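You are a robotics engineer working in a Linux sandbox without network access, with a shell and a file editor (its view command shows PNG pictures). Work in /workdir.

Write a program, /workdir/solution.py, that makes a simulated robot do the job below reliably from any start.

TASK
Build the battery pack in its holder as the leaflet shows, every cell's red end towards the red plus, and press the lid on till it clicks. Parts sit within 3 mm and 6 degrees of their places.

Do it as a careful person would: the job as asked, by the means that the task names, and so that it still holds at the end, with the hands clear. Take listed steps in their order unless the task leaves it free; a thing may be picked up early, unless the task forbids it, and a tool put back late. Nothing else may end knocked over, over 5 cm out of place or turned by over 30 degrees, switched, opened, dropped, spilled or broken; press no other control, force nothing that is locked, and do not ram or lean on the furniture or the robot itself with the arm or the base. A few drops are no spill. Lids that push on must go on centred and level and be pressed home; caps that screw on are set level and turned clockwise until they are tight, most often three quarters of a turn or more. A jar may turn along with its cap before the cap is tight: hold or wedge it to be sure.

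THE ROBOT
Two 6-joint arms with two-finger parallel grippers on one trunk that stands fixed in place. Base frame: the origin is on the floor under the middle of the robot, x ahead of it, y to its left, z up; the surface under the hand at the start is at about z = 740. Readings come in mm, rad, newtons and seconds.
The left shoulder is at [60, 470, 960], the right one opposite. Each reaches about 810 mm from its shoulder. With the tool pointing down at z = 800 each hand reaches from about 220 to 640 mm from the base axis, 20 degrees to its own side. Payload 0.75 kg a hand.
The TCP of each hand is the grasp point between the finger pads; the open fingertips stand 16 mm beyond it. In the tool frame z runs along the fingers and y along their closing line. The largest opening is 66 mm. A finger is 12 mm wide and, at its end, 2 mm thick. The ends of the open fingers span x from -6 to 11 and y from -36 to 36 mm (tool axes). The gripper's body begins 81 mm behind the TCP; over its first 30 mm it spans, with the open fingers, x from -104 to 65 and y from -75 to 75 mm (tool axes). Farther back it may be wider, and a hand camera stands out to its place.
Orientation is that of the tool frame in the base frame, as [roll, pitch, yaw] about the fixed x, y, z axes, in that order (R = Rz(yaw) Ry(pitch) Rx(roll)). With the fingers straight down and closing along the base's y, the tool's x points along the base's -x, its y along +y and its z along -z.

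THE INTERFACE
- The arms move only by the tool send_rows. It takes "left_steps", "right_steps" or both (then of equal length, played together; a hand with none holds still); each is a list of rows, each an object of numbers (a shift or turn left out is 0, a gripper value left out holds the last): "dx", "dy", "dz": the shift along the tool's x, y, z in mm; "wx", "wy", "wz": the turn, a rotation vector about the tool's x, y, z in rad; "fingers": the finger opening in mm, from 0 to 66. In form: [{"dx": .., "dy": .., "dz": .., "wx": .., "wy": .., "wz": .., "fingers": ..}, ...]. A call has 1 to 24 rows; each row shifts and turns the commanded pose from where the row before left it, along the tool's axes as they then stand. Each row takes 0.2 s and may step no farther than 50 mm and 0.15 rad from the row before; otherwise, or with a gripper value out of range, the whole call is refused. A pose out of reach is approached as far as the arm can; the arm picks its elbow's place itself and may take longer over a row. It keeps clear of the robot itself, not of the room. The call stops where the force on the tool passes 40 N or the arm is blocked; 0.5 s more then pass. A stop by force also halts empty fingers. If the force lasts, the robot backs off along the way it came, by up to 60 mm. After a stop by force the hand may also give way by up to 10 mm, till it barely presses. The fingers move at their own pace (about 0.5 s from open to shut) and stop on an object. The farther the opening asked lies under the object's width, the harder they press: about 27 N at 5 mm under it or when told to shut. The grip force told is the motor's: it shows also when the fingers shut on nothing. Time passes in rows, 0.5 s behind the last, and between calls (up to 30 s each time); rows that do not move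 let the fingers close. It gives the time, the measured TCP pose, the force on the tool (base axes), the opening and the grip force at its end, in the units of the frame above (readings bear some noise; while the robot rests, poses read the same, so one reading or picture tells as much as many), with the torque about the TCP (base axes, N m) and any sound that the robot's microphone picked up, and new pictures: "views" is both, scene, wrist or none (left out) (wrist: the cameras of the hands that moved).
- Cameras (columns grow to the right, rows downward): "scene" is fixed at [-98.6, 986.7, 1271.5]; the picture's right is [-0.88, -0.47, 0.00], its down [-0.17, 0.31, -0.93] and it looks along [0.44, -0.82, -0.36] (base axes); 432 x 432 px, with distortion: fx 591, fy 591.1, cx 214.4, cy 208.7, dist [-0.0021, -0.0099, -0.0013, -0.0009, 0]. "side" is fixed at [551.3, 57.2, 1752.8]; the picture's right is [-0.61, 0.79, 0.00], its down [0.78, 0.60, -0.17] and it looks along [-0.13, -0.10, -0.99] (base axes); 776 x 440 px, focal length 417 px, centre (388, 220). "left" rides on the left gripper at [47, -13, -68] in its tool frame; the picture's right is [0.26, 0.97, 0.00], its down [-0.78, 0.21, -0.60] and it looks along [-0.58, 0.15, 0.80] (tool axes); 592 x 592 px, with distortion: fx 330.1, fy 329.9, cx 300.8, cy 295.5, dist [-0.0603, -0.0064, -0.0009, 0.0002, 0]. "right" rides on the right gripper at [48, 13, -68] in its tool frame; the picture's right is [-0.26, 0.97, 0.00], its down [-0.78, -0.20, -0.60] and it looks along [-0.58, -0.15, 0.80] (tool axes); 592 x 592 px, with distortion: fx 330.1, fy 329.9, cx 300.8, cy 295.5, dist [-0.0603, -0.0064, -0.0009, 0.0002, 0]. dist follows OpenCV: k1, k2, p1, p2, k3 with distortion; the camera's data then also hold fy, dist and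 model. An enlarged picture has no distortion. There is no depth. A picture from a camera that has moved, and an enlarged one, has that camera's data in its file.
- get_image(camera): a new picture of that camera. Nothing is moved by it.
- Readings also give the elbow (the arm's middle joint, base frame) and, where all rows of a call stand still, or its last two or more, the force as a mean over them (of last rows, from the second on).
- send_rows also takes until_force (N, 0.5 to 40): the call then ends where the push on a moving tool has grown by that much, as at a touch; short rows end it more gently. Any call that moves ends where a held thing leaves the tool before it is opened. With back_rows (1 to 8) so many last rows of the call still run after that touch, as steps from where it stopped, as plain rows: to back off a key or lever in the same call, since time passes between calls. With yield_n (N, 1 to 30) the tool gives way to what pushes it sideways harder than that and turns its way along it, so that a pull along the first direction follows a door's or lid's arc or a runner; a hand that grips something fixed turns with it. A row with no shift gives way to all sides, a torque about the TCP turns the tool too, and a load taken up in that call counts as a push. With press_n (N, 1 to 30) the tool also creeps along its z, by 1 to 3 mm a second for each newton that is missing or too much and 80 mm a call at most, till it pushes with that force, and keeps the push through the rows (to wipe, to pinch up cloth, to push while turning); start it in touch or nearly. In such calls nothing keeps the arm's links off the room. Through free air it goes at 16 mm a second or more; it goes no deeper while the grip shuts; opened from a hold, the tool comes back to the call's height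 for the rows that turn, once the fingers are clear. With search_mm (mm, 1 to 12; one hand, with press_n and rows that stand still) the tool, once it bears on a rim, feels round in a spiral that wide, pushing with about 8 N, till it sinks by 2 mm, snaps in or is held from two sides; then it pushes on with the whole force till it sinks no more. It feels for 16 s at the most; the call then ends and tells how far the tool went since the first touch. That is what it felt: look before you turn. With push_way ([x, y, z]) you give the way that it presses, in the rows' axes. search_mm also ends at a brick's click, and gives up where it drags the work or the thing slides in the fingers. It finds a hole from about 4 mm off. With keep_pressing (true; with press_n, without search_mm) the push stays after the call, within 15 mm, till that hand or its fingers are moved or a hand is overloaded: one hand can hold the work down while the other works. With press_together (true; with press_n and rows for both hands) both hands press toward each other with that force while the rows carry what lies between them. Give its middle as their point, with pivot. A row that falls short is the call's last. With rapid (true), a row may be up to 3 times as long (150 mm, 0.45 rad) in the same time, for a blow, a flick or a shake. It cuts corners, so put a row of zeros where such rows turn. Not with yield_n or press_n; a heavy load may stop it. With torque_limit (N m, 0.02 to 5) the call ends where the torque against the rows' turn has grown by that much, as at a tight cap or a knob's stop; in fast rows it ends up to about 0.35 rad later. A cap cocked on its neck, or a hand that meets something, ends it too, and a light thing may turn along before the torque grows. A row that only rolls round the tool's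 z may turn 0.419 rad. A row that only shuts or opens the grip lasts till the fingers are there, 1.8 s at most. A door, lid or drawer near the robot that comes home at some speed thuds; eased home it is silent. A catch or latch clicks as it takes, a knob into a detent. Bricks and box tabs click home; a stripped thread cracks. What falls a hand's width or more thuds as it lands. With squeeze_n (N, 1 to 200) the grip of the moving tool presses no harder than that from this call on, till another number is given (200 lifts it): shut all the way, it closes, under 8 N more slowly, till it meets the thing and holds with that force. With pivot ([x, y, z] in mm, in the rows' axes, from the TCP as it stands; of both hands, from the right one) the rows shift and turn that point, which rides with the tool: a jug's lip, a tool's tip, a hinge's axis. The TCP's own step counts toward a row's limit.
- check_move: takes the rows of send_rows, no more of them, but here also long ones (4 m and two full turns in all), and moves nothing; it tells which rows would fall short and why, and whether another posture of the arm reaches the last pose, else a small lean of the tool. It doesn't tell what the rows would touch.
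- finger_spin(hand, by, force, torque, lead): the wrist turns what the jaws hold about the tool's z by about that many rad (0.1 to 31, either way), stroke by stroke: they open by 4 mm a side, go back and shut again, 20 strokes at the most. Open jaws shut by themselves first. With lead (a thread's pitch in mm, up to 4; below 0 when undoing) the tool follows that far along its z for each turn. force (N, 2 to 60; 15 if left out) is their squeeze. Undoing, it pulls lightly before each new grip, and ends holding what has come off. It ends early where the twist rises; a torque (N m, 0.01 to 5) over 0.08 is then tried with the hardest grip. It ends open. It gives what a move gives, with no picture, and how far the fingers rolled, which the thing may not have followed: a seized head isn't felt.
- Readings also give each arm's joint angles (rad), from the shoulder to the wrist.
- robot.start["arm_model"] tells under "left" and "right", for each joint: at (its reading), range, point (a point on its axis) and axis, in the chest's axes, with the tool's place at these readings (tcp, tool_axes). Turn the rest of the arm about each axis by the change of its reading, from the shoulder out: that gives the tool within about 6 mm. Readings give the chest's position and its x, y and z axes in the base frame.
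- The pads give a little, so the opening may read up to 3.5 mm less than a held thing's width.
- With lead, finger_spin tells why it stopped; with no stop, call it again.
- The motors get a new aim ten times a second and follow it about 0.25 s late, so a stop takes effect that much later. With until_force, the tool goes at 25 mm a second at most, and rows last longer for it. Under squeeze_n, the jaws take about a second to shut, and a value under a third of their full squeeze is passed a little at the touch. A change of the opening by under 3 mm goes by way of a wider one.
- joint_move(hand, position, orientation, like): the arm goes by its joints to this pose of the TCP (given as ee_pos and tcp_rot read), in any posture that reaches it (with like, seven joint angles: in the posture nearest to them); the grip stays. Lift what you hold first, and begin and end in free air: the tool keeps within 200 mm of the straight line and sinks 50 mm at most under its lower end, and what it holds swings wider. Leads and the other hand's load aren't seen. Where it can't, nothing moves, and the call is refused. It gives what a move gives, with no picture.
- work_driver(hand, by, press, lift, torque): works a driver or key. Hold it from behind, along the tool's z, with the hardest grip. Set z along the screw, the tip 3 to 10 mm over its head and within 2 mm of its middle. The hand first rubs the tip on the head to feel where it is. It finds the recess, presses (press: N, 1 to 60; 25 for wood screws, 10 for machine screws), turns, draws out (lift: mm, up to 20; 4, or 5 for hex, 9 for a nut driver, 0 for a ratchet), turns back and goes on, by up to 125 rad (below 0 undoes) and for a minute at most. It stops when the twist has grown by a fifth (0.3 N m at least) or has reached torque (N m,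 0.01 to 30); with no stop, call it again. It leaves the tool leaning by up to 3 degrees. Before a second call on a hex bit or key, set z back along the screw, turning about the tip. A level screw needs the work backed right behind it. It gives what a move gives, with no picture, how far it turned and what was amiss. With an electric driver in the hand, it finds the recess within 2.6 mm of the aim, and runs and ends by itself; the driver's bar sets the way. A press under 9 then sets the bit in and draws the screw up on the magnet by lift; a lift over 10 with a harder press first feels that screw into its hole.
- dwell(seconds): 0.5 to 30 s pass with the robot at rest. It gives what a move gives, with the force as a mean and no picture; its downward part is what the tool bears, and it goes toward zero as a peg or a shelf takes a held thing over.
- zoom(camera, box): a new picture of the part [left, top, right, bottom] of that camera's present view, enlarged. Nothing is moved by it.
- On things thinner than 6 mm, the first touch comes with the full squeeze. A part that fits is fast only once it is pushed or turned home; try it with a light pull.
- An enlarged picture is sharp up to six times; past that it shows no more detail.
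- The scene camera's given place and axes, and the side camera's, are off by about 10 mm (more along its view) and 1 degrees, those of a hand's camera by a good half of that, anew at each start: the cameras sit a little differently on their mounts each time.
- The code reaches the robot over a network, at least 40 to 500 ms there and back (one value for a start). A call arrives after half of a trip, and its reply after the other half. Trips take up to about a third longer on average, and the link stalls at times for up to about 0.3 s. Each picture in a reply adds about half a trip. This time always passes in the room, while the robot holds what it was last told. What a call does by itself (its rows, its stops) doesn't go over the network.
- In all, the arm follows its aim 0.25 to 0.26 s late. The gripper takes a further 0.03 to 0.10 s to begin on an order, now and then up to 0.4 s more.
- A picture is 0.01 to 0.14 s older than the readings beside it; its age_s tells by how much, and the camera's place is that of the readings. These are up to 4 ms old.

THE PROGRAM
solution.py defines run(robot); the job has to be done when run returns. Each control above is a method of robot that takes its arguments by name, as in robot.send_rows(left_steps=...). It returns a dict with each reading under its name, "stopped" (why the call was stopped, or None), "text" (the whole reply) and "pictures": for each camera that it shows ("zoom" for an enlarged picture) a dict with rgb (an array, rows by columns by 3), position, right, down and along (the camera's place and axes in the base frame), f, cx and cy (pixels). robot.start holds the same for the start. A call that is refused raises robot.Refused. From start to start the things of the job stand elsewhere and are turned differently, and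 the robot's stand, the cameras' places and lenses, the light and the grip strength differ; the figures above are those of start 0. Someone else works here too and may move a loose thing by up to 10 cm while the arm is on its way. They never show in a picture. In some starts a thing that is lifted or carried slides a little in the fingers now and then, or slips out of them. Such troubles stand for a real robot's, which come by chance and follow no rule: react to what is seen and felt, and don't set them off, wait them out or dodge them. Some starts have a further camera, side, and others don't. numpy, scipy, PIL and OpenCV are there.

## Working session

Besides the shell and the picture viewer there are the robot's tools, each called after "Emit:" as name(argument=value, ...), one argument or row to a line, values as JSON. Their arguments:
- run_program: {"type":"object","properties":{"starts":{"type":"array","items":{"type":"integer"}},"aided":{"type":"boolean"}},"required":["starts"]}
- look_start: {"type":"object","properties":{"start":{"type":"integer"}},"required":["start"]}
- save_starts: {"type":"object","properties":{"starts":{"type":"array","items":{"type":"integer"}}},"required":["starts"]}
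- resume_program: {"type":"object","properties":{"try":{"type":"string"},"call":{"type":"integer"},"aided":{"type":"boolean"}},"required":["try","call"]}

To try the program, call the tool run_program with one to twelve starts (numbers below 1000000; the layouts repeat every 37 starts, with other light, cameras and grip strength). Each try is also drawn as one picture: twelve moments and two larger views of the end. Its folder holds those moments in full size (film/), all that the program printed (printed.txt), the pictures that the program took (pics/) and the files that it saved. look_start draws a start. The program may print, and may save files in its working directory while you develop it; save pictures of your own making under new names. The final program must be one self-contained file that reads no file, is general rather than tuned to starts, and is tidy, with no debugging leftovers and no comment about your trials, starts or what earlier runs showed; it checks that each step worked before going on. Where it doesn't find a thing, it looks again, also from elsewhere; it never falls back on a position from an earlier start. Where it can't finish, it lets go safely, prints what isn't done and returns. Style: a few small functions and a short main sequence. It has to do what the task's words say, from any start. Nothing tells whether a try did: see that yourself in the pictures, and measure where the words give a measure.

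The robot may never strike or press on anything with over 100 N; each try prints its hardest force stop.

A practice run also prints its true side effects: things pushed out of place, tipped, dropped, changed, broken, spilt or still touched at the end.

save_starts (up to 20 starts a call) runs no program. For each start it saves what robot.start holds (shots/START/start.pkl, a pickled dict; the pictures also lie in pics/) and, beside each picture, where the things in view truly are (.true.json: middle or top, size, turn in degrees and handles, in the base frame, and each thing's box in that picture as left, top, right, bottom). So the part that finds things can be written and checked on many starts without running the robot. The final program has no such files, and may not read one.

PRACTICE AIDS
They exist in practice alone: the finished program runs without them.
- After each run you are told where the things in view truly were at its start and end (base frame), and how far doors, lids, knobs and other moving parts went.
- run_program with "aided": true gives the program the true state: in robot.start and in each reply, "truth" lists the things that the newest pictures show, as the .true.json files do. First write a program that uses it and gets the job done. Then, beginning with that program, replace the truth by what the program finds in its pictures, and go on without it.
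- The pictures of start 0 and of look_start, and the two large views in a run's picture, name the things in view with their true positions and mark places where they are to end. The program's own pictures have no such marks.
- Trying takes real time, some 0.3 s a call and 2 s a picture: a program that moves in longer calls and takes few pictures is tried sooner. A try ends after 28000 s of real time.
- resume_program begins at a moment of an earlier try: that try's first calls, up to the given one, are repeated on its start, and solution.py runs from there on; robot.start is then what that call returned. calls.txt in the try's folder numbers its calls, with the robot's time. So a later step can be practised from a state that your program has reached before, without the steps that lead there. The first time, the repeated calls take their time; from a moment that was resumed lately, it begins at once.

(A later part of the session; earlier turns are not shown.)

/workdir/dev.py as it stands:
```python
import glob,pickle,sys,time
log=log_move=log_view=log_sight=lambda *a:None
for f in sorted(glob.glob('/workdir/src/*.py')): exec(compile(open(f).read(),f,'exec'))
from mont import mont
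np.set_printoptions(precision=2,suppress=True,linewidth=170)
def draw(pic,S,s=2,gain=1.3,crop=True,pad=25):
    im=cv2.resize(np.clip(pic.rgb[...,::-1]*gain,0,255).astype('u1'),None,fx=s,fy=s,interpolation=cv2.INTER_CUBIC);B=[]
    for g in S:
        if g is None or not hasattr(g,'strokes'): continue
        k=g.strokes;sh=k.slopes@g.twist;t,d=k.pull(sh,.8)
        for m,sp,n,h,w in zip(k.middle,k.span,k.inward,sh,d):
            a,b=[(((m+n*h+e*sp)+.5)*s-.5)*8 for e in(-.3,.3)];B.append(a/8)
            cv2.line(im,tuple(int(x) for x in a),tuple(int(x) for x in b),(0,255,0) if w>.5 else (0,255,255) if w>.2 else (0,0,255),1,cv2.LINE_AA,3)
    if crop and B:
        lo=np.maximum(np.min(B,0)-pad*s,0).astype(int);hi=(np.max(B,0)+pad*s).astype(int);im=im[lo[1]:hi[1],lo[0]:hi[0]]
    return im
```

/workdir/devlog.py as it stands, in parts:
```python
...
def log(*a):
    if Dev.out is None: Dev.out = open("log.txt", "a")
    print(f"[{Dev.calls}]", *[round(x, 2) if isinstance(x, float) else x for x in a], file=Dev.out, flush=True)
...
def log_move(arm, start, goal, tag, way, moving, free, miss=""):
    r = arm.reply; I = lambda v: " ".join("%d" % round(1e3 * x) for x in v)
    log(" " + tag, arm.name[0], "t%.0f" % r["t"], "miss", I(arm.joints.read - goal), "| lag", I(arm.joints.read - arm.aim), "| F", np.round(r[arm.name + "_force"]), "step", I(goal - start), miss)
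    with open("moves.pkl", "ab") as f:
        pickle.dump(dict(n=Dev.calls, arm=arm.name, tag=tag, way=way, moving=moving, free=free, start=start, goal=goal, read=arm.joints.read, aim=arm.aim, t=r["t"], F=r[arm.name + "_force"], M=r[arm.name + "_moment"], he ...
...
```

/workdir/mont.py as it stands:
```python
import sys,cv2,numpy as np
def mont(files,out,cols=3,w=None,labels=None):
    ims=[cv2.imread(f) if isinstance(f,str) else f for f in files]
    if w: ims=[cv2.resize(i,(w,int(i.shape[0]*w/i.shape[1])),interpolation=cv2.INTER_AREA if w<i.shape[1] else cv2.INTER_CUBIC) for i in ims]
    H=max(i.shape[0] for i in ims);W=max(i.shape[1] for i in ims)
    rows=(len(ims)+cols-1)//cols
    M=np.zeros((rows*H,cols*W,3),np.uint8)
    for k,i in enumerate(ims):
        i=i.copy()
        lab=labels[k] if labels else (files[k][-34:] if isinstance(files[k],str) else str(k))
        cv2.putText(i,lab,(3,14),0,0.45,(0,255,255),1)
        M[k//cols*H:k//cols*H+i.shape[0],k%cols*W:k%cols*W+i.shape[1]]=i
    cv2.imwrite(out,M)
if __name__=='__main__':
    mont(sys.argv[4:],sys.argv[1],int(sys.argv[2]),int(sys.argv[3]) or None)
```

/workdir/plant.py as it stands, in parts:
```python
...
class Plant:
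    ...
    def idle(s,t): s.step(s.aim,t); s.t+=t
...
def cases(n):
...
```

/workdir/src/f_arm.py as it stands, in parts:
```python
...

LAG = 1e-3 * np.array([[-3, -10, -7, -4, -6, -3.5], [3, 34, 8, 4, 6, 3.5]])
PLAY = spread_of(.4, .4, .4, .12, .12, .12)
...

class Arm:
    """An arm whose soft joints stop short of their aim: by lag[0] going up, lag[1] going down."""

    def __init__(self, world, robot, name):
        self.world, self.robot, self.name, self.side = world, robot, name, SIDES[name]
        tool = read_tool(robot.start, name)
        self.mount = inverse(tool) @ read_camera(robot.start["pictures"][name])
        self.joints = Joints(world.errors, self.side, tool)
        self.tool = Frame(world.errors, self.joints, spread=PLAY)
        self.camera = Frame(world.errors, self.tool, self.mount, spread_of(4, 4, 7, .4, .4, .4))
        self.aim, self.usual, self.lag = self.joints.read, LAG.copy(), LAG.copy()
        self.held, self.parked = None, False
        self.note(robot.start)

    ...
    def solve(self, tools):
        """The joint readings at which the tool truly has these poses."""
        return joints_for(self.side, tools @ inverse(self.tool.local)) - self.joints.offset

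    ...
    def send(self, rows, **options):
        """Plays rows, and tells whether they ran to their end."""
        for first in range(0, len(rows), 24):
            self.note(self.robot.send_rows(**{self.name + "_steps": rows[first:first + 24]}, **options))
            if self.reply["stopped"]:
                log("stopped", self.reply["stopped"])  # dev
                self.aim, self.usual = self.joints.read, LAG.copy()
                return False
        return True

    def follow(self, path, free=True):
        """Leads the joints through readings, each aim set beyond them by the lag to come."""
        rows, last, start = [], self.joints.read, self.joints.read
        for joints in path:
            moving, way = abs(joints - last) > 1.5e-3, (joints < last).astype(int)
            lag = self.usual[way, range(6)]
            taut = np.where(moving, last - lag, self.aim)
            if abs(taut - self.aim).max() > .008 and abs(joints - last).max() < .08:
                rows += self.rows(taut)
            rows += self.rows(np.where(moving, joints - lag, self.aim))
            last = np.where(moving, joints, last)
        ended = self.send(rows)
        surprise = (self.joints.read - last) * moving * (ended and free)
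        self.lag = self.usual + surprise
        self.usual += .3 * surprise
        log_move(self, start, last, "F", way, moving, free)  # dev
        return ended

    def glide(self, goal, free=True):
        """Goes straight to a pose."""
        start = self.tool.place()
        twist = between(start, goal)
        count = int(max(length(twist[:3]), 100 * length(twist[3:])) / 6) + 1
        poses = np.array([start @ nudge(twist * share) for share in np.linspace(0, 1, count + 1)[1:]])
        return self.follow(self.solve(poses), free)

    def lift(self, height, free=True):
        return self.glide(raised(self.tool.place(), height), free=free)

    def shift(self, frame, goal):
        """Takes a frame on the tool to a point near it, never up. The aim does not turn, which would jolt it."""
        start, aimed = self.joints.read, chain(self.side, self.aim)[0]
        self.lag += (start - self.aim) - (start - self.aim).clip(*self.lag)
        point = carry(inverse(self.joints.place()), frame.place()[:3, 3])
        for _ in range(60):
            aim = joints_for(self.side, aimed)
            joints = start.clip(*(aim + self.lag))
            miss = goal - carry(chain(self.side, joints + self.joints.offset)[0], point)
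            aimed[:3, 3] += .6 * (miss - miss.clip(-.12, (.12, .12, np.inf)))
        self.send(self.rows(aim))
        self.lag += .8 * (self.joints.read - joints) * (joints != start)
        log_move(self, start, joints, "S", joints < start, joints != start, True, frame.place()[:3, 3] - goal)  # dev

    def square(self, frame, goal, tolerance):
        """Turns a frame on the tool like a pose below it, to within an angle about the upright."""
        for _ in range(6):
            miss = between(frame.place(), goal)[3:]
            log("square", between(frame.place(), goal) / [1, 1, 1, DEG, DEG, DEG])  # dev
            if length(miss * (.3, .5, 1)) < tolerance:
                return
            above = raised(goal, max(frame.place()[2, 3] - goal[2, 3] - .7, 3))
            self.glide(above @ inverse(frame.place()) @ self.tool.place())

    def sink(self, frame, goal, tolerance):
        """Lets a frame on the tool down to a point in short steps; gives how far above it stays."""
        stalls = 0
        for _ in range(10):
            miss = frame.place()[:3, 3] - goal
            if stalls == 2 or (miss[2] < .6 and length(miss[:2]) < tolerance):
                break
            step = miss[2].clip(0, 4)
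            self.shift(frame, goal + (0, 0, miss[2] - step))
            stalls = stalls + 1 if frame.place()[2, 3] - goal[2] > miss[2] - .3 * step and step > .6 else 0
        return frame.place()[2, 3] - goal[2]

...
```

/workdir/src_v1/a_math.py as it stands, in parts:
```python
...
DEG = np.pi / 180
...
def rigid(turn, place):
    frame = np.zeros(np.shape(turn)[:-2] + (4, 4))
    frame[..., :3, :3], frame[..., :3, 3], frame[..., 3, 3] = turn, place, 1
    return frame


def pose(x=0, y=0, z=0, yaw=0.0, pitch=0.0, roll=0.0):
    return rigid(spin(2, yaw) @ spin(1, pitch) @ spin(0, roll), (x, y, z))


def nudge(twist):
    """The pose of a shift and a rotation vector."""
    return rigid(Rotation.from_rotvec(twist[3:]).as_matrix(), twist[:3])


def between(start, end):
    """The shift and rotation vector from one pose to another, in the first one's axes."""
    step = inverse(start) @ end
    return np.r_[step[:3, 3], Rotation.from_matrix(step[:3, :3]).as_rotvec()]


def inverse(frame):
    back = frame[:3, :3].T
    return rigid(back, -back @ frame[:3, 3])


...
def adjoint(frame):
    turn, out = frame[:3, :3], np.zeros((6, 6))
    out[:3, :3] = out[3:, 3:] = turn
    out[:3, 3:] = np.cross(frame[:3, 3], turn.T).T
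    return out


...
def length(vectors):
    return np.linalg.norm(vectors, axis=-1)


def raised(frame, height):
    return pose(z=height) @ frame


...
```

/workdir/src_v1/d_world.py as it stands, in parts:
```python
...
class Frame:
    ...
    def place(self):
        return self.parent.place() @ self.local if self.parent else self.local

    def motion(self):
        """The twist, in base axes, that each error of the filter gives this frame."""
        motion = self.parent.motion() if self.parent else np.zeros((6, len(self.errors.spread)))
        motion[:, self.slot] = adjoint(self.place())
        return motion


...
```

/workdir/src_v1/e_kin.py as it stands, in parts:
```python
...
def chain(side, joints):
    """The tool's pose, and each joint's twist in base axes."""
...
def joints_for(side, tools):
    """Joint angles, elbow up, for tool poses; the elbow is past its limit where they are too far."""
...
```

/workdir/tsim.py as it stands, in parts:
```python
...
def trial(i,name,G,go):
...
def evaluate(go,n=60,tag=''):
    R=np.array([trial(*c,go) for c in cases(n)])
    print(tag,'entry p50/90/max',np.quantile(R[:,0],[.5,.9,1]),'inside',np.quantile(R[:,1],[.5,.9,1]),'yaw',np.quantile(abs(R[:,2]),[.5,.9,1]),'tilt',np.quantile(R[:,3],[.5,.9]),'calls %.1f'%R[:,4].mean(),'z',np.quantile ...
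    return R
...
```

```bash
cd /workdir && python - <<'E'
s=open('src/f_arm.py').read()
a=s.index('LAG = 1e-3'); b=s.index('PLAY =')
s=s[:a]+'''SAG = np.array([1, 1.024, 1, 1, 1, 1])
CREEP = np.array([.04, .016, .14, .02, .08, .01])
NUDGES = np.mgrid[-7:7.1:.5, -7:7.1:.5, -12:6:.75].reshape(3, -1).T
TUNE = dict(g1=.6, g2=.5, g3=0, wz=.5, wt=25, wy=40, pen=.02, noise=1., wide=1.05)  # dev
'''+s[b:]
s=s.replace('''class Arm:
    """An arm whose soft joints stop short of their aim: by lag[0] going up, lag[1] going down."""
''','''def slack(joints):
    """How far friction keeps each joint from its aim."""
    return TUNE["wide"] * 1e-3 * np.array([3, 13.5 + 12 * joints[1], 8.3, 2.7, 5, 4])


class Arm:
    """An arm with soft joints, which stick within some slack of their aim and creep from there."""
''')
s=s.replace("self.aim, self.usual, self.lag = self.joints.read, LAG.copy(), LAG.copy()\n        self.held","self.aim, self.held, self.parked = self.joints.read, None, False\n        XX")
s=s.replace("        XX, self.parked = None, False\n","")
s=s.replace("self.aim, self.usual = self.joints.read, LAG.copy()","self.aim = self.joints.read")
a=s.index('    def follow(self'); b=s.index('    def glide(self')
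s=s[:a]+'''    def follow(self, path, free=True):
        """Leads the joints through readings, each aim set beyond them by the slack."""
        rows, last, start = [], self.joints.read, self.joints.read
        for joints in path:
            way = np.sign(joints - last) * (abs(joints - last) > 1.5e-3)
            taut, aim = (np.where(way, (at + way * slack(at)) / SAG, self.aim) for at in (last, joints))
            if abs(taut - self.aim).max() > .008 and abs(joints - last).max() < .08:
                rows += self.rows(taut)
            rows += self.rows(aim)
            last = np.where(way, joints, last)
        ended = self.send(rows)
        log_move(self, start, last, "F", way < 0, way != 0, free)  # dev
        if ended and free:
            self.aim = self.aim + TUNE["g1"] * (self.joints.read - last) * abs(way)
        return ended

'''+s[b:]
a=s.index('    def shift(self'); b=s.index('    def square(self')
s=s[:a]+'''    def shift(self, frame, goal):
        """Takes a frame on the tool to a pose close by. The aim does not turn, which would jolt the arm."""
        start, room = self.joints.read, slack(self.joints.read)
        effect = adjoint(inverse(frame.place())) @ self.joints.motion()[:, self.joints.slot]
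        weights = np.array([1, 1, TUNE["wz"], TUNE["wt"], TUNE["wt"], TUNE["wy"]])
        aims = joints_for(self.side, rigid(np.broadcast_to(np.eye(3), (len(NUDGES), 3, 3)), NUDGES) @ chain(self.side, self.aim)[0])
        pulls = aims * SAG - start
        moves = pulls - (1 - CREEP) * pulls.clip(-room, room)
        cost = length((moves @ effect.T - between(frame.place(), goal)) * weights) ** 2 + TUNE["pen"] * length(NUDGES)
        best = cost.argmin()
        self.send(self.rows(aims[best]))
        log_move(self, start, start + moves[best], "S", moves[best] < 0, abs(pulls[best]) > room, True, between(goal, frame.place())[:3])  # dev
        self.aim = self.aim + np.where(abs(pulls[best]) > room, TUNE["g2"], TUNE["g3"]) * (self.joints.read - start - moves[best])

'''+s[b:]
open('src/f_arm.py','w').write(s)
E
sed -n 20,32p src/f_arm.py
cat > t2.py <<'E'
from tsim import *
def mk(h0=10,step=3,hov=1.8,tol=.6,extra=3,plunge=3,ytol=.4/55):
    def go(arm,part,goal,P):
        arm.glide(raised(goal,h0)@inverse(part.local)); P.idle(1.5)
        arm.square(part,raised(goal,h0-5),ytol)
        k=0
        while True:
            m=between(goal,part.place())
            if m[2]<hov+1.2:
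                if length(m[:2])<tol or k==extra: break
                k+=1
            arm.shift(part,raised(goal,max(hov,m[2]-step)))
        arm.shift(part,raised(goal,-plunge))
    return go
if __name__=='__main__':
    evaluate(mk(),tag='base')
    evaluate(mk(extra=0),tag='extra0')
    evaluate(mk(h0=14),tag='h14')
    evaluate(mk(h0=7,step=5),tag='h7')
E
time python t2.py
```

```text
    def __init__(self, world, robot, name):
        self.world, self.robot, self.name, self.side = world, robot, name, SIDES[name]
        tool = read_tool(robot.start, name)
        self.mount = inverse(tool) @ read_camera(robot.start["pictures"][name])
        self.joints = Joints(world.errors, self.side, tool)
        self.tool = Frame(world.errors, self.joints, spread=PLAY)
        self.camera = Frame(world.errors, self.tool, self.mount, spread_of(4, 4, 7, .4, .4, .4))
        self.aim, self.held, self.parked = self.joints.read, None, False
        self.note(robot.start)

    def note(self, reply):
        self.stands_at(read_tool(reply, self.name))
        self.reply, self.opening = reply, reply[self.name + "_opening"]
base entry p50/90/max [0.41 0.77 1.6 ] inside [0.51 0.98 1.6 ] yaw [0.13 0.47 0.58] tilt [0.35 1.34] calls 7.0 z [-4.73 -2.99 -1.07]
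extra0 entry p50/90/max [0.44 0.94 1.6 ] inside [0.53 1.   1.6 ] yaw [0.13 0.44 0.57] tilt [0.37 1.3 ] calls 6.3 z [-4.73 -2.99 -0.29]
h14 entry p50/90/max [0.38 0.82 1.67] inside [0.52 1.17 1.71] yaw [0.14 0.36 0.58] tilt [0.37 1.06] calls 8.5 z [-4.61 -3.01 -0.77]
h7 entry p50/90/max [0.54 0.89 2.19] inside [0.71 1.19 2.25] yaw [0.16 0.42 0.6 ] tilt [0.42 0.95] calls 5.2 z [-4.49 -2.6  -0.33]
real	0m41.989s
user	1m5.292s
sys	0m3.859s
```

```bash
cd /workdir && cat > t3.py <<'E'
import os; os.environ['OMP_NUM_THREADS']=os.environ['OPENBLAS_NUM_THREADS']='1'
from t2 import *
from multiprocessing import Pool
base=dict(TUNE)
V=[{},dict(g1=.4),dict(g1=.85),dict(g2=.3),dict(g2=.7),dict(g3=.2),dict(wz=.25),dict(wz=1),dict(wt=10),dict(wt=50),dict(wy=80),dict(wy=15),dict(pen=.005),dict(pen=.06),dict(wide=.95),dict(wide=1.15)]
def f(v):
    TUNE.update(base); TUNE.update(v); evaluate(mk(h0=11),120,tag=str(v).ljust(16))
Pool(2).map(f,V,1)
E
time python t3.py
```

```text
real	3m32.583s
user	5m7.173s
sys	0m42.468s
```

```bash
cd /workdir && time python -u t3.py
```

```text
{}               entry p50/90/max [0.42 1.01 1.87] inside [0.54 1.16 2.8 ] yaw [0.14 0.43 0.64] tilt [0.39 0.92] calls 7.4 z [-4.46 -2.93  0.93]
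{'g1': 0.4}      entry p50/90/max [0.43 0.86 2.62] inside [0.57 1.07 2.75] yaw [0.15 0.42 0.78] tilt [0.42 1.32] calls 7.7 z [-5.15 -2.76  1.18]
{'g1': 0.85}     entry p50/90/max [0.46 1.   2.28] inside [0.57 1.2  1.9 ] yaw [0.13 0.44 0.73] tilt [0.43 1.21] calls 7.3 z [-5.44 -3.05  2.77]
{'g2': 0.3}      entry p50/90/max [0.48 1.02 2.39] inside [0.62 1.26 2.39] yaw [0.18 0.4  0.66] tilt [0.41 1.04] calls 7.8 z [-4.54 -2.71 -0.23]
{'g2': 0.7}      entry p50/90/max [0.45 1.12 1.95] inside [0.58 1.21 2.09] yaw [0.16 0.41 0.69] tilt [0.42 1.05] calls 7.3 z [-4.92 -2.74  1.97]
{'g3': 0.2}      entry p50/90/max [0.42 1.   1.78] inside [0.52 1.24 1.78] yaw [0.16 0.43 0.7 ] tilt [0.4  0.97] calls 7.4 z [-4.49 -2.8   1.65]
{'wz': 1}        entry p50/90/max [0.47 1.05 1.7 ] inside [0.6  1.23 2.11] yaw [0.16 0.42 0.65] tilt [0.41 1.  ] calls 7.4 z [-4.65 -2.89  1.66]
{'wz': 0.25}     entry p50/90/max [0.42 0.94 1.87] inside [0.52 1.11 2.8 ] yaw [0.15 0.44 0.69] tilt [0.41 1.08] calls 14.9 z [-4.31 -2.69  1.93]
{'wt': 10}       entry p50/90/max [0.44 1.01 1.6 ] inside [0.59 1.31 2.11] yaw [0.17 0.43 0.62] tilt [0.5  1.27] calls 7.3 z [-4.62 -2.86 -0.94]
{'wy': 80}       entry p50/90/max [0.39 1.19 1.64] inside [0.5  1.4  2.01] yaw [0.11 0.38 0.51] tilt [0.41 0.94] calls 7.5 z [-5.19 -2.97  1.89]
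{'wt': 50}       entry p50/90/max [0.47 0.87 1.66] inside [0.56 1.13 1.66] yaw [0.15 0.44 0.72] tilt [0.35 0.88] calls 8.1 z [-4.87 -3.01  1.4 ]
{'wy': 15}       entry p50/90/max [0.44 1.   2.22] inside [0.54 1.16 1.67] yaw [0.17 0.51 0.73] tilt [0.37 0.91] calls 7.4 z [-4.8  -2.78  1.66]
{'pen': 0.005}   entry p50/90/max [0.43 0.96 1.71] inside [0.54 1.14 2.1 ] yaw [0.15 0.44 0.74] tilt [0.39 1.11] calls 7.3 z [-5.95 -2.99 -0.39]
{'pen': 0.06}    entry p50/90/max [0.41 0.88 1.61] inside [0.54 1.04 1.86] yaw [0.17 0.46 0.74] tilt [0.5  1.06] calls 7.5 z [-5.27 -2.8   2.54]
{'wide': 0.95}   entry p50/90/max [0.4  0.99 1.85] inside [0.48 1.18 1.94] yaw [0.16 0.39 0.58] tilt [0.42 1.06] calls 7.6 z [-5.07 -2.87  0.98]
{'wide': 1.15}   entry p50/90/max [0.45 1.01 1.83] inside [0.6  1.2  2.03] yaw [0.18 0.39 0.63] tilt [0.39 0.85] calls 7.0 z [-4.42 -2.72  0.21]
real	3m9.803s
user	4m46.995s
sys	0m37.223s
```

```bash
cd /workdir && sed -i 's/^NUDGES = .*/NUDGES = np.mgrid[-7:8, -7:8, -12:6].reshape(3, -1).T/' src/f_arm.py && python - <<'E'
s=open('t3.py').read()
a=s.index('V=['); b=s.index('def f')
s=s[:a]+"V=[{},dict(g1=.4),dict(g1=.85),dict(g2=.3),dict(g2=.8),dict(g2=1),dict(g3=.3),dict(wz=.3),dict(wt=10),dict(wt=50),dict(pen=.005),dict(pen=.06),dict(wide=.95),dict(wide=1.15)]\n"+s[b:]
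open('t3.py','w').write(s)
E
time python -u t3.py
```

```text
{}               entry p50/90/max [0.4  0.92 1.5 ] inside [0.43 1.02 1.62] yaw [0.16 0.47 0.69] tilt [0.44 1.04] calls 7.1 z [-5.93 -2.99  0.95]
{'g1': 0.4}      entry p50/90/max [0.35 0.93 3.28] inside [0.43 1.13 3.31] yaw [0.19 0.41 0.81] tilt [0.47 1.46] calls 7.8 z [-4.91 -2.89 -0.17]
{'g1': 0.85}     entry p50/90/max [0.45 1.03 1.72] inside [0.54 1.2  2.04] yaw [0.15 0.45 0.76] tilt [0.43 1.31] calls 6.9 z [-5.92 -2.95  2.65]
{'g2': 0.3}      entry p50/90/max [0.43 0.89 2.06] inside [0.52 1.06 2.21] yaw [0.16 0.42 0.77] tilt [0.42 0.94] calls 7.8 z [-4.38 -2.82  0.82]
{'g2': 0.8}      entry p50/90/max [0.37 0.81 1.51] inside [0.44 1.18 1.86] yaw [0.15 0.47 0.68] tilt [0.43 0.98] calls 6.9 z [-5.83 -2.85  0.96]
{'g2': 1}        entry p50/90/max [0.36 0.96 2.01] inside [0.46 1.18 2.1 ] yaw [0.17 0.44 0.65] tilt [0.42 1.08] calls 6.9 z [-8.35 -2.9   1.96]
{'g3': 0.3}      entry p50/90/max [0.34 0.89 1.5 ] inside [0.4  0.98 1.63] yaw [0.16 0.46 0.7 ] tilt [0.42 0.97] calls 7.2 z [-5.91 -2.92  0.95]
{'wz': 0.3}      entry p50/90/max [0.42 0.82 1.5 ] inside [0.47 0.91 1.83] yaw [0.15 0.46 0.69] tilt [0.41 1.03] calls 7.4 z [-4.91 -2.89  0.95]
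{'wt': 10}       entry p50/90/max [0.41 0.89 1.37] inside [0.48 0.97 1.7 ] yaw [0.16 0.46 0.66] tilt [0.53 1.27] calls 7.1 z [-5.91 -2.92  0.16]
{'wt': 50}       entry p50/90/max [0.38 0.84 1.92] inside [0.43 0.94 1.87] yaw [0.16 0.46 0.83] tilt [0.35 0.99] calls 8.0 z [-4.91 -2.9   2.88]
{'pen': 0.005}   entry p50/90/max [0.37 0.82 1.5 ] inside [0.41 0.97 2.18] yaw [0.16 0.46 0.79] tilt [0.42 1.04] calls 7.1 z [-5.93 -2.94  0.95]
{'pen': 0.06}    entry p50/90/max [0.38 0.68 2.11] inside [0.45 0.82 1.98] yaw [0.16 0.47 0.73] tilt [0.5  1.13] calls 7.3 z [-4.16 -2.9   1.94]
{'wide': 1.15}   entry p50/90/max [0.43 0.91 1.65] inside [0.54 1.15 2.53] yaw [0.21 0.44 0.76] tilt [0.44 0.94] calls 6.8 z [-6.13 -2.93  0.47]
{'wide': 0.95}   entry p50/90/max [0.41 0.96 1.93] inside [0.51 1.26 1.93] yaw [0.15 0.39 0.61] tilt [0.42 1.05] calls 7.6 z [-5.48 -3.02  1.03]
real	1m14.533s
user	2m3.205s
sys	0m1.176s
```

```bash
cd /workdir && python - <<'E'
s=open('src/f_arm.py').read()
s=s.replace('''        moves = pulls - (1 - CREEP) * pulls.clip(-room, room)
        cost = length((moves @ effect.T - between(frame.place(), goal)) * weights) ** 2 + TUNE["pen"] * length(NUDGES)
''','''        moves = pulls - (1 - CREEP) * pulls.clip(-room, room)
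        unsure = TUNE["pen"] * (pulls.clip(-room, room) - (self.aim * SAG - start).clip(-room, room))
        cost = length((moves @ effect.T - between(frame.place(), goal)) * weights) ** 2 + unsure ** 2 @ (weights ** 2 @ effect ** 2)
''').replace('g2=.5, g3=0, wz=.5, wt=25, wy=40, pen=.02','g2=.7, g3=.3, wz=.4, wt=25, wy=40, pen=.15')
open('src/f_arm.py','w').write(s)
s=open('t3.py').read()
a=s.index('V=['); b=s.index('def f')
s=s[:a]+"V=[{},dict(pen=.07),dict(pen=.25),dict(g2=.5),dict(g3=.6),dict(wt=12),dict(wz=.25),dict(wz=.7)]\n"+s[b:]
open('t3.py','w').write(s)
E
time python -u t3.py; cat > t4.py <<'E'
from t2 import *
import dev
R=evaluate(mk(h0=11),120)
C=list(cases(120))
I=lambda v:(1e3*v).round().astype(int)
def lm(arm,start,goal,tag,way,moving,free,miss=''):
    P=arm.robot; q=P.q; c=1e-3*np.array([-.5,-4+24*q[1],-1.3,0,1.6,0])+P.off
    print(tag,'step',I(goal-start),'miss',I(arm.joints.read-goal),'pull est',I(arm.aim*SAG-arm.joints.read),'true',I(P.aim+c-q),miss)
dev.log_move=lm
for i in np.argsort(-R[:,0])[:3]: print(i,R[i]); trial(*C[i],mk(h0=11))
E
python t4.py
```

```text
{'pen': 0.07}    entry p50/90/max [0.31 0.94 2.02] inside [0.36 0.94 2.45] yaw [0.17 0.48 0.69] tilt [0.5  1.12] calls 7.0 z [-5.53 -2.97  1.96]
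{}               entry p50/90/max [0.33 0.79 1.71] inside [0.4  0.85 1.81] yaw [0.21 0.48 0.69] tilt [0.73 1.41] calls 7.3 z [-4.32 -2.87  1.38]
{'g2': 0.5}      entry p50/90/max [0.36 0.93 1.71] inside [0.46 0.96 2.35] yaw [0.2  0.5  0.71] tilt [0.71 1.51] calls 7.7 z [-5.5  -2.85 -0.06]
{'pen': 0.25}    entry p50/90/max [0.43 1.14 2.84] inside [0.49 1.42 2.84] yaw [0.18 0.54 0.81] tilt [0.74 1.56] calls 8.2 z [-5.85 -2.85  1.36]
{'g3': 0.6}      entry p50/90/max [0.38 0.67 1.71] inside [0.43 0.85 1.81] yaw [0.21 0.47 0.69] tilt [0.74 1.49] calls 7.2 z [-5.83 -2.9   0.41]
{'wt': 12}       entry p50/90/max [0.35 0.72 2.11] inside [0.43 0.82 2.24] yaw [0.2  0.48 0.66] tilt [0.72 1.48] calls 7.4 z [-4.32 -2.85 -0.59]
{'wz': 0.7}      entry p50/90/max [0.39 0.94 1.71] inside [0.48 1.18 1.79] yaw [0.22 0.43 0.72] tilt [0.71 1.4 ] calls 7.4 z [-5.44 -2.86 -1.22]
{'wz': 0.25}     entry p50/90/max [0.35 0.73 2.15] inside [0.41 0.97 2.44] yaw [0.2  0.5  0.77] tilt [0.75 1.41] calls 9.1 z [-4.47 -2.84  0.3 ]
 entry p50/90/max [0.33 0.79 1.71] inside [0.4  0.85 1.81] yaw [0.21 0.48 0.69] tilt [0.73 1.41] calls 7.3 z [-4.32 -2.87  1.38]
15 [ 1.71  1.71  0.16  0.77  7.   -4.17]
F step [  295   520  -292 -1054  -533  1145] miss [ -2 -10   2 -15   3  15] pull est [  5  33 -10  13  -8 -10] true [ 3 27 -9 -4 -5  5] 
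F step [  2  34  -4 -18 -14  24] miss [-1 -7  0  5  1 -6] pull est [ 4 30 -9 -8 -6 10] true [ 3 27 -7 -3 -5  5] 
S step [ 1  8 -2 -8 -3  9] miss [ 0 -2 -3  7  2 -7] pull est [  3  25  -4 -10  -7  11] true [ 2 27 -5 -3 -5  5] [1.45 0.75 1.5 ]
S step [  1   0  18 -45 -12  52] miss [-1  0  0  1 -1 -1] pull est [ 4 20  7 -4 -4  5] true [ 3 23 10 -3 -5  5] [ 0.19 -0.43  0.42]
S step [  0   6   1 -14  -5  13] miss [ 0 -1  2 -4 -2  6] pull est [ 0 24  3  2 -3 -1] true [ 0 27  6 -3 -5  5] [ 0.02 -0.15  0.23]
S step [  0   6   1 -12  -4  12] miss [ 1  0 -1  3  2 -2] pull est [-2 23  6 -5 -7  7] true [-2 27  7 -3 -5  5] [-0.38 -0.16  0.3 ]
S step [  0   5   1 -14  -5  15] miss [ 0  0  0  0  1 -1] pull est [-3 23  7 -3 -6  5] true [-3 27  8 -3 -5  5] [-0.56 -0.13  0.21]
S step [ -1  14 -11  14   0 -15] miss [ 0  0  2  2  0 -1] pull est [ -3  24 -10   1  -1  -3] true [-3 28 -9  3 -1 -5] [-0.95 -0.63 -1.06]
2 [ 1.64  0.   -0.13  2.29 14.   -0.15]
F step [ 415  585 -494 -690 -359  885] miss [ -2  -5   6 -20  -5   4] pull est [ 5 29  3 17  0  0] true [ 2 21  8 -3 -6  4] 
F step [  2  27  -6   2 -12  18] miss [ 2  2 -8 -9 13 10] pull est [  1  22  -1  11 -19  -6] true [ 3 21 -8 -3 -4  4] 
F step [ -2  -4   8  11 -12 -12] miss [ -1  -6   2 -13  -2   5] pull est [ -2 -18   6  16  -4  -9] true [ -3 -21   8  -3  -5   4] 
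S step [ 3  0  7  0 -3 10] miss [ 0  0 -1 -9  1  8] pull est [  3 -17   9   7  -5  -4] true [  3 -16   8  -3  -5   4] [ 1.   -0.14  2.04]
S step [  0   0  10  -5 -13  11] miss [  1   0   1 -10  -1   7] pull est [  0 -11   6   7  -4  -2] true [  0 -10   8  -3  -5   4] [ 0.49 -0.06  1.26]
S step [  0   0   9  -9 -12  12] miss [ 0  0  0 -2 -1 -1] pull est [-2 -6  8 -1 -4  5] true [-2 -4  8 -3 -5  4] [0.24 0.02 1.24]
S step [  0   0   8 -12 -10  16] miss [0 0 0 0 0 1] pull est [-2  1  8 -2 -4  3] true [-2  2  8 -3 -5  4] [0.02 0.13 1.65]
S step [  0   0   8 -13 -10  16] miss [ 0  0  1 -2 -1  1] pull est [-1  8  7 -1 -4  3] true [-2  8  8 -3 -5  4] [0.11 0.43 1.77]
S step [ 0  0  4 -5 -5  6] miss [ 0  1 -3  5  3 -5] pull est [-2  8 11 -8 -8  9] true [-3 10  8 -3 -5  4] [-0.01  0.63  1.99]
S step [  0   0   8 -17 -12  21] miss [ 0 -1  3 -1 -1  2] pull est [-2 18  4 -1 -4  2] true [-1 17  8 -3 -5  4] [-0.42  1.23  1.17]
S step [  0  12 -11   2   0  -1] miss [ 0  2  5 -5 -3  5] pull est [ -3  22 -12   7   3  -9] true [-2 21 -8  3 -1 -4] [-0.47  1.08 -2.84]
S step [  0   0  -9  15   7 -18] miss [ 0  1 -6  5  2 -6] pull est [-3 15 -2 -2  3  2] true [-3 16 -8  3  5 -4] [ 0.65 -0.94  0.45]
S step [ 0  0 -2  8  7 -9] miss [ 0  0 -1 -1  0  1] pull est [-2  9 -7  3  5 -5] true [-1  9 -8  3  5 -4] [ 0.5  -0.34  0.81]
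S step [ 0  0 -1  5  4 -7] miss [ 0  0  0  0  0 -1] pull est [-2  3 -6  3  5 -3] true [-1  3 -6  3  5 -4] [-0.06  0.23  0.67]
S step [  0   0  13 -28 -16  34] miss [ 0  0  3 -3 -1  5] pull est [-2 12  4  1 -4 -1] true [ 0 11  8 -3 -5  4] [-0.07  1.75  2.8 ]
78 [ 1.52  1.53 -0.48  1.41  8.   -0.62]
F step [ 214  800 -991 -277  -88  335] miss [-1 -1  5 -5  5  0] pull est [  4  27   4   2 -10   4] true [ 2 25  0 -2 -6  4] 
F step [  0  18  -2   0 -25   7] miss [ 1 -1 -5 -9 -1 -1] pull est [ 3 28 -4  8 -4  5] true [ 3 25 -9 -3 -6  1] 
S step [ 1  0  6  5 -1  2] miss [-1  1 -5 -5  1 -3] pull est [ 4  7 12  8 -6  7] true [ 3  6  9 -3 -6  3] [2.11 0.22 1.88]
S step [ 1  0 10  0 -7  5] miss [ 0  0 -2 -3  1 -1] pull est [ 3  6  9  6 -5  6] true [ 3  5  9 -3 -6  4] [1.02 0.34 0.5 ]
S step [ 1  0  9  0 -9  5] miss [ 0 -1  1 -2 -1  1] pull est [ 3  8  7  4 -4  3] true [ 3  7  9 -3 -6  4] [0.04 0.12 0.81]
S step [ 0  0  6  0 -8  1] miss [ 0  2 -4  0  3 -2] pull est [ 2  8 11  3 -8  6] true [ 2  9  9 -3 -6  4] [-0.16  0.1   1.1 ]
S step [  0   0   8   0 -11   3] miss [ 0 -1  1 -3 -1  0] pull est [ 1 13  7  3 -4  4] true [ 0 12  9 -3 -6  4] [0.12 0.13 1.53]
S step [  0   0   8   0 -10   5] miss [ 0 -1  2 -3 -2  1] pull est [ 1 17  6  2 -3  4] true [ 1 15  9 -3 -6  4] [-0.12  0.08  0.74]
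S step [  0  10   0   0 -11   3] miss [ 0 -4  2 -6 -4  4] pull est [ 0 31 -2  5 -1  0] true [ 1 26  8 -3 -6  4] [ 1.24 -0.91  2.51]
real	0m48.340s
user	1m18.416s
sys	0m1.308s
```

```bash
cd /workdir && python - <<'E'
s=open('src/f_arm.py').read()
a=s.index('    def glide(self'); b=s.index('    def lift(self')
s=s[:a]+'''    def glide(self, *goals, free=True):
        """Goes straight from pose to pose."""
        poses = []
        for start, goal in itertools.pairwise((self.tool.place(), *goals)):
            twist = between(start, goal)
            count = int(max(length(twist[:3]), 100 * length(twist[3:])) / 6) + 1
            poses += [start @ nudge(twist * share) for share in np.linspace(0, 1, count + 1)[1:]]
        return self.follow(self.solve(np.array(poses)), free)

'''+s[b:]
a=s.index('    def square(self'); b=s.index('    def sink(self')
s=s[:a]+'''    def square(self, frame, goal, tolerance):
        """Comes down on a pose anew till a frame on the tool is turned like it, to within an angle."""
        for _ in range(6):
            log("square", between(frame.place(), goal) / [1, 1, 1, DEG, DEG, DEG])  # dev
            if length(between(frame.place(), goal)[3:] * (.3, .5, 1)) < tolerance:
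                return
            tool = goal @ inverse(frame.place()) @ self.tool.place()
            self.glide(raised(tool, 7), tool)

'''+s[b:]
s=s.replace("-12:6]","-20:5]")
open('src/f_arm.py','w').write(s)
s=open('t2.py').read().replace("raised(goal,h0-5)","raised(goal,h0)")
open('t2.py','w').write(s)
s=open('t3.py').read()
a=s.index('V=['); b=s.index('def f')
s=s[:a]+"V=[{},dict(pen=.07),dict(wt=50),dict(wt=50,pen=.07),dict(wt=50,g3=.6),dict(wt=80),dict(wt=50,wy=80),dict(wt=50,wz=.25),dict(wt=50,g1=.8),dict(wt=50,g2=.9)]\n"+s[b:]
open('t3.py','w').write(s)
E
time python -u t3.py; python t4.py | head -32
```

```text
{}               entry p50/90/max [0.36 0.7  1.75] inside [0.46 0.97 1.94] yaw [0.2  0.45 0.71] tilt [0.66 1.2 ] calls 7.0 z [-5.99 -2.98 -1.06]
{'pen': 0.07}    entry p50/90/max [0.33 0.92 1.98] inside [0.39 1.03 2.45] yaw [0.16 0.43 0.67] tilt [0.47 0.85] calls 6.7 z [-5.88 -2.89 -1.15]
{'wt': 50}       entry p50/90/max [0.39 0.91 1.58] inside [0.48 1.23 1.65] yaw [0.21 0.44 0.67] tilt [0.47 0.85] calls 7.0 z [-6.01 -2.89 -1.33]
{'wt': 50, 'pen': 0.07} entry p50/90/max [0.34 0.76 1.53] inside [0.39 0.96 1.89] yaw [0.15 0.44 0.62] tilt [0.29 0.63] calls 6.8 z [-5.88 -2.91 -0.95]
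{'wt': 50, 'g3': 0.6} entry p50/90/max [0.41 0.91 1.58] inside [0.48 1.21 3.01] yaw [0.19 0.46 0.68] tilt [0.49 0.8 ] calls 7.0 z [-6.85 -2.9  -1.33]
{'wt': 80}       entry p50/90/max [0.41 0.88 2.32] inside [0.48 1.15 2.32] yaw [0.19 0.41 0.66] tilt [0.32 0.62] calls 7.5 z [-6.02 -2.95 -0.58]
{'wt': 50, 'wy': 80} entry p50/90/max [0.45 0.98 1.59] inside [0.54 1.12 1.83] yaw [0.15 0.38 0.67] tilt [0.45 0.84] calls 7.1 z [-4.32 -2.93 -1.33]
{'wt': 50, 'wz': 0.25} entry p50/90/max [0.44 0.78 2.12] inside [0.51 0.98 2.13] yaw [0.21 0.42 0.71] tilt [0.43 0.79] calls 7.9 z [-4.58 -2.85 -0.03]
{'wt': 50, 'g1': 0.8} entry p50/90/max [0.41 1.24 2.54] inside [0.48 1.32 2.56] yaw [0.19 0.43 0.76] tilt [0.46 0.85] calls 6.8 z [-6.57 -2.87  0.01]
{'wt': 50, 'g2': 0.9} entry p50/90/max [0.43 0.91 1.53] inside [0.5  1.12 1.83] yaw [0.21 0.45 0.71] tilt [0.51 0.87] calls 6.8 z [-5.88 -2.96 -0.98]
 entry p50/90/max [0.36 0.7  1.75] inside [0.46 0.97 1.94] yaw [0.2  0.45 0.71] tilt [0.66 1.2 ] calls 7.0 z [-5.99 -2.98 -1.06]
91 [ 1.75  1.94 -0.29  0.17  7.   -1.57]
F step [ 367  649 -719 -227  -94  479] miss [-1 -5  7 -1  8 -3] pull est [  4  29   2  -2 -14   7] true [ 3 28 -6 -3 -5  5] 
F step [  0  23  -3  -3 -30   9] miss [  3  -3  -9 -12  -3  10] pull est [ 1 28  0  9 -2 -5] true [ 3 28 -8 -3 -5  5] 
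F step [ -2   3   9  12   3 -10] miss [-4  1  1  1  1 -2] pull est [ 1 25  8 -4 -6  6] true [ 1 28  0 -3 -1  5] 
S step [  4  10 -11   0   7   3] miss [ 0  1 -9  1  8 -1] pull est [ 3 24  2 -3 -3  5] true [ 3 28 -8 -1  5  5] [0.47 0.76 2.58]
S step [ 0  5 -1  0  0  2] miss [ 0  1 -2  1  2 -2] pull est [ 3 24 -2 -4 -5  6] true [ 3 28 -7 -2 -1  5] [-0.12  0.18  0.18]
S step [ 0  5  0 -1 -5  2] miss [ 0 -1  2  0  0  1] pull est [ 3 26 -3 -3 -5  3] true [ 3 29 -6 -3 -5  5] [-0.32  0.07  0.2 ]
S step [ 0  6  0 -1 -6  1] miss [ 0  1 -3  1  4 -1] pull est [ 3 24  1 -4 -9  5] true [ 3 29 -5 -3 -5  5] [-0.14  0.25 -0.26]
S step [  0   2  14  -4 -24   7] miss [ 0  0 -4 -1  0  0] pull est [ 3 25 12 -2 -4  4] true [ 3 29  8 -3 -5  5] [1.07 1.56 1.5 ]
15 [ 1.71  1.71  0.16  0.77  7.   -4.17]
F step [  295   520  -292 -1054  -533  1145] miss [ -2 -10   2 -15   3  15] pull est [  5  33 -10  13  -8 -10] true [ 3 27 -9 -4 -5  5] 
F step [  2  34  -4 -18 -14  24] miss [-1 -7  0  5  1 -6] pull est [ 4 30 -9 -8 -6 10] true [ 3 27 -7 -3 -5  5] 
S step [ 1  8 -2 -8 -3  9] miss [ 0 -2 -3  7  2 -7] pull est [  3  25  -4 -10  -7  11] true [ 2 27 -5 -3 -5  5] [1.45 0.75 1.5 ]
S step [  1   0  18 -45 -12  52] miss [-1  0  0  1 -1 -1] pull est [ 4 20  7 -4 -4  5] true [ 3 23 10 -3 -5  5] [ 0.19 -0.43  0.42]
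S step [  0   6   1 -14  -5  13] miss [ 0 -1  2 -4 -2  6] pull est [ 0 24  3  2 -3 -1] true [ 0 27  6 -3 -5  5] [ 0.02 -0.15  0.23]
S step [  0   6   1 -12  -4  12] miss [ 1  0 -1  3  2 -2] pull est [-2 23  6 -5 -7  7] true [-2 27  7 -3 -5  5] [-0.38 -0.16  0.3 ]
S step [  0   5   1 -14  -5  15] miss [ 0  0  0  0  1 -1] pull est [-3 23  7 -3 -6  5] true [-3 27  8 -3 -5  5] [-0.56 -0.13  0.21]
S step [ -1  14 -11  14   0 -15] miss [ 0  0  2  2  0 -1] pull est [ -3  24 -10   1  -1  -3] true [-3 28 -9  3 -1 -5] [-0.95 -0.63 -1.06]
24 [ 1.52  1.53 -0.06  0.18  6.   -2.5 ]
F step [ 267  512 -464 -144 -172  350] miss [ 0 -4  5 -3 -8 -3] pull est [ 3 27  4  0  3  7] true [ 4 20  9 -3 -6  4] 
F step [  0  24   0   0 -15   8] miss [ 1  2  3  1  3 -5] pull est [ 2 21  3 -2 -8  9] true [ 2 20 -3  2 -6  4] 
S step [  0  12 -14   0   1   0] miss [ 0  0 -4  2  1  0] pull est [ 0 23 -4 -2  4  2] true [ 0 20 -9  3  6 -1] [ 0.46 -1.25  1.41]
S step [-1  6  0  0 -1  0] miss [-1 -2  0  0 -1  0] pull est [-2 25 -2 -2 -4 -2] true [-4 20 -1  3 -6 -4] [ 1.14 -0.22  1.  ]
S step [ 1  6 -1 -1 -1  3] miss [-1  0  0  0  1 -2] pull est [ 4 23 -4 -3 -5  6] true [ 4 20 -3  1 -5  4] [0.57 0.24 0.19]
S step [2 0 0 0 0 2] miss [ 0 -1  1  0 -1  0] pull est [ 3 19  0 -3 -3  5] true [ 4 16  1  1 -5  4] [ 0.29 -0.38  0.27]
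S step [  0   1  18  -4 -29   6] miss [ 1  3 -6  4  3 -1] pull est [ 1 21 14 -7 -8  5] true [ 4 20  9 -3 -6  4] [-0.28 -1.57  0.39]
real	1m1.206s
user	1m37.748s
sys	0m1.733s
```

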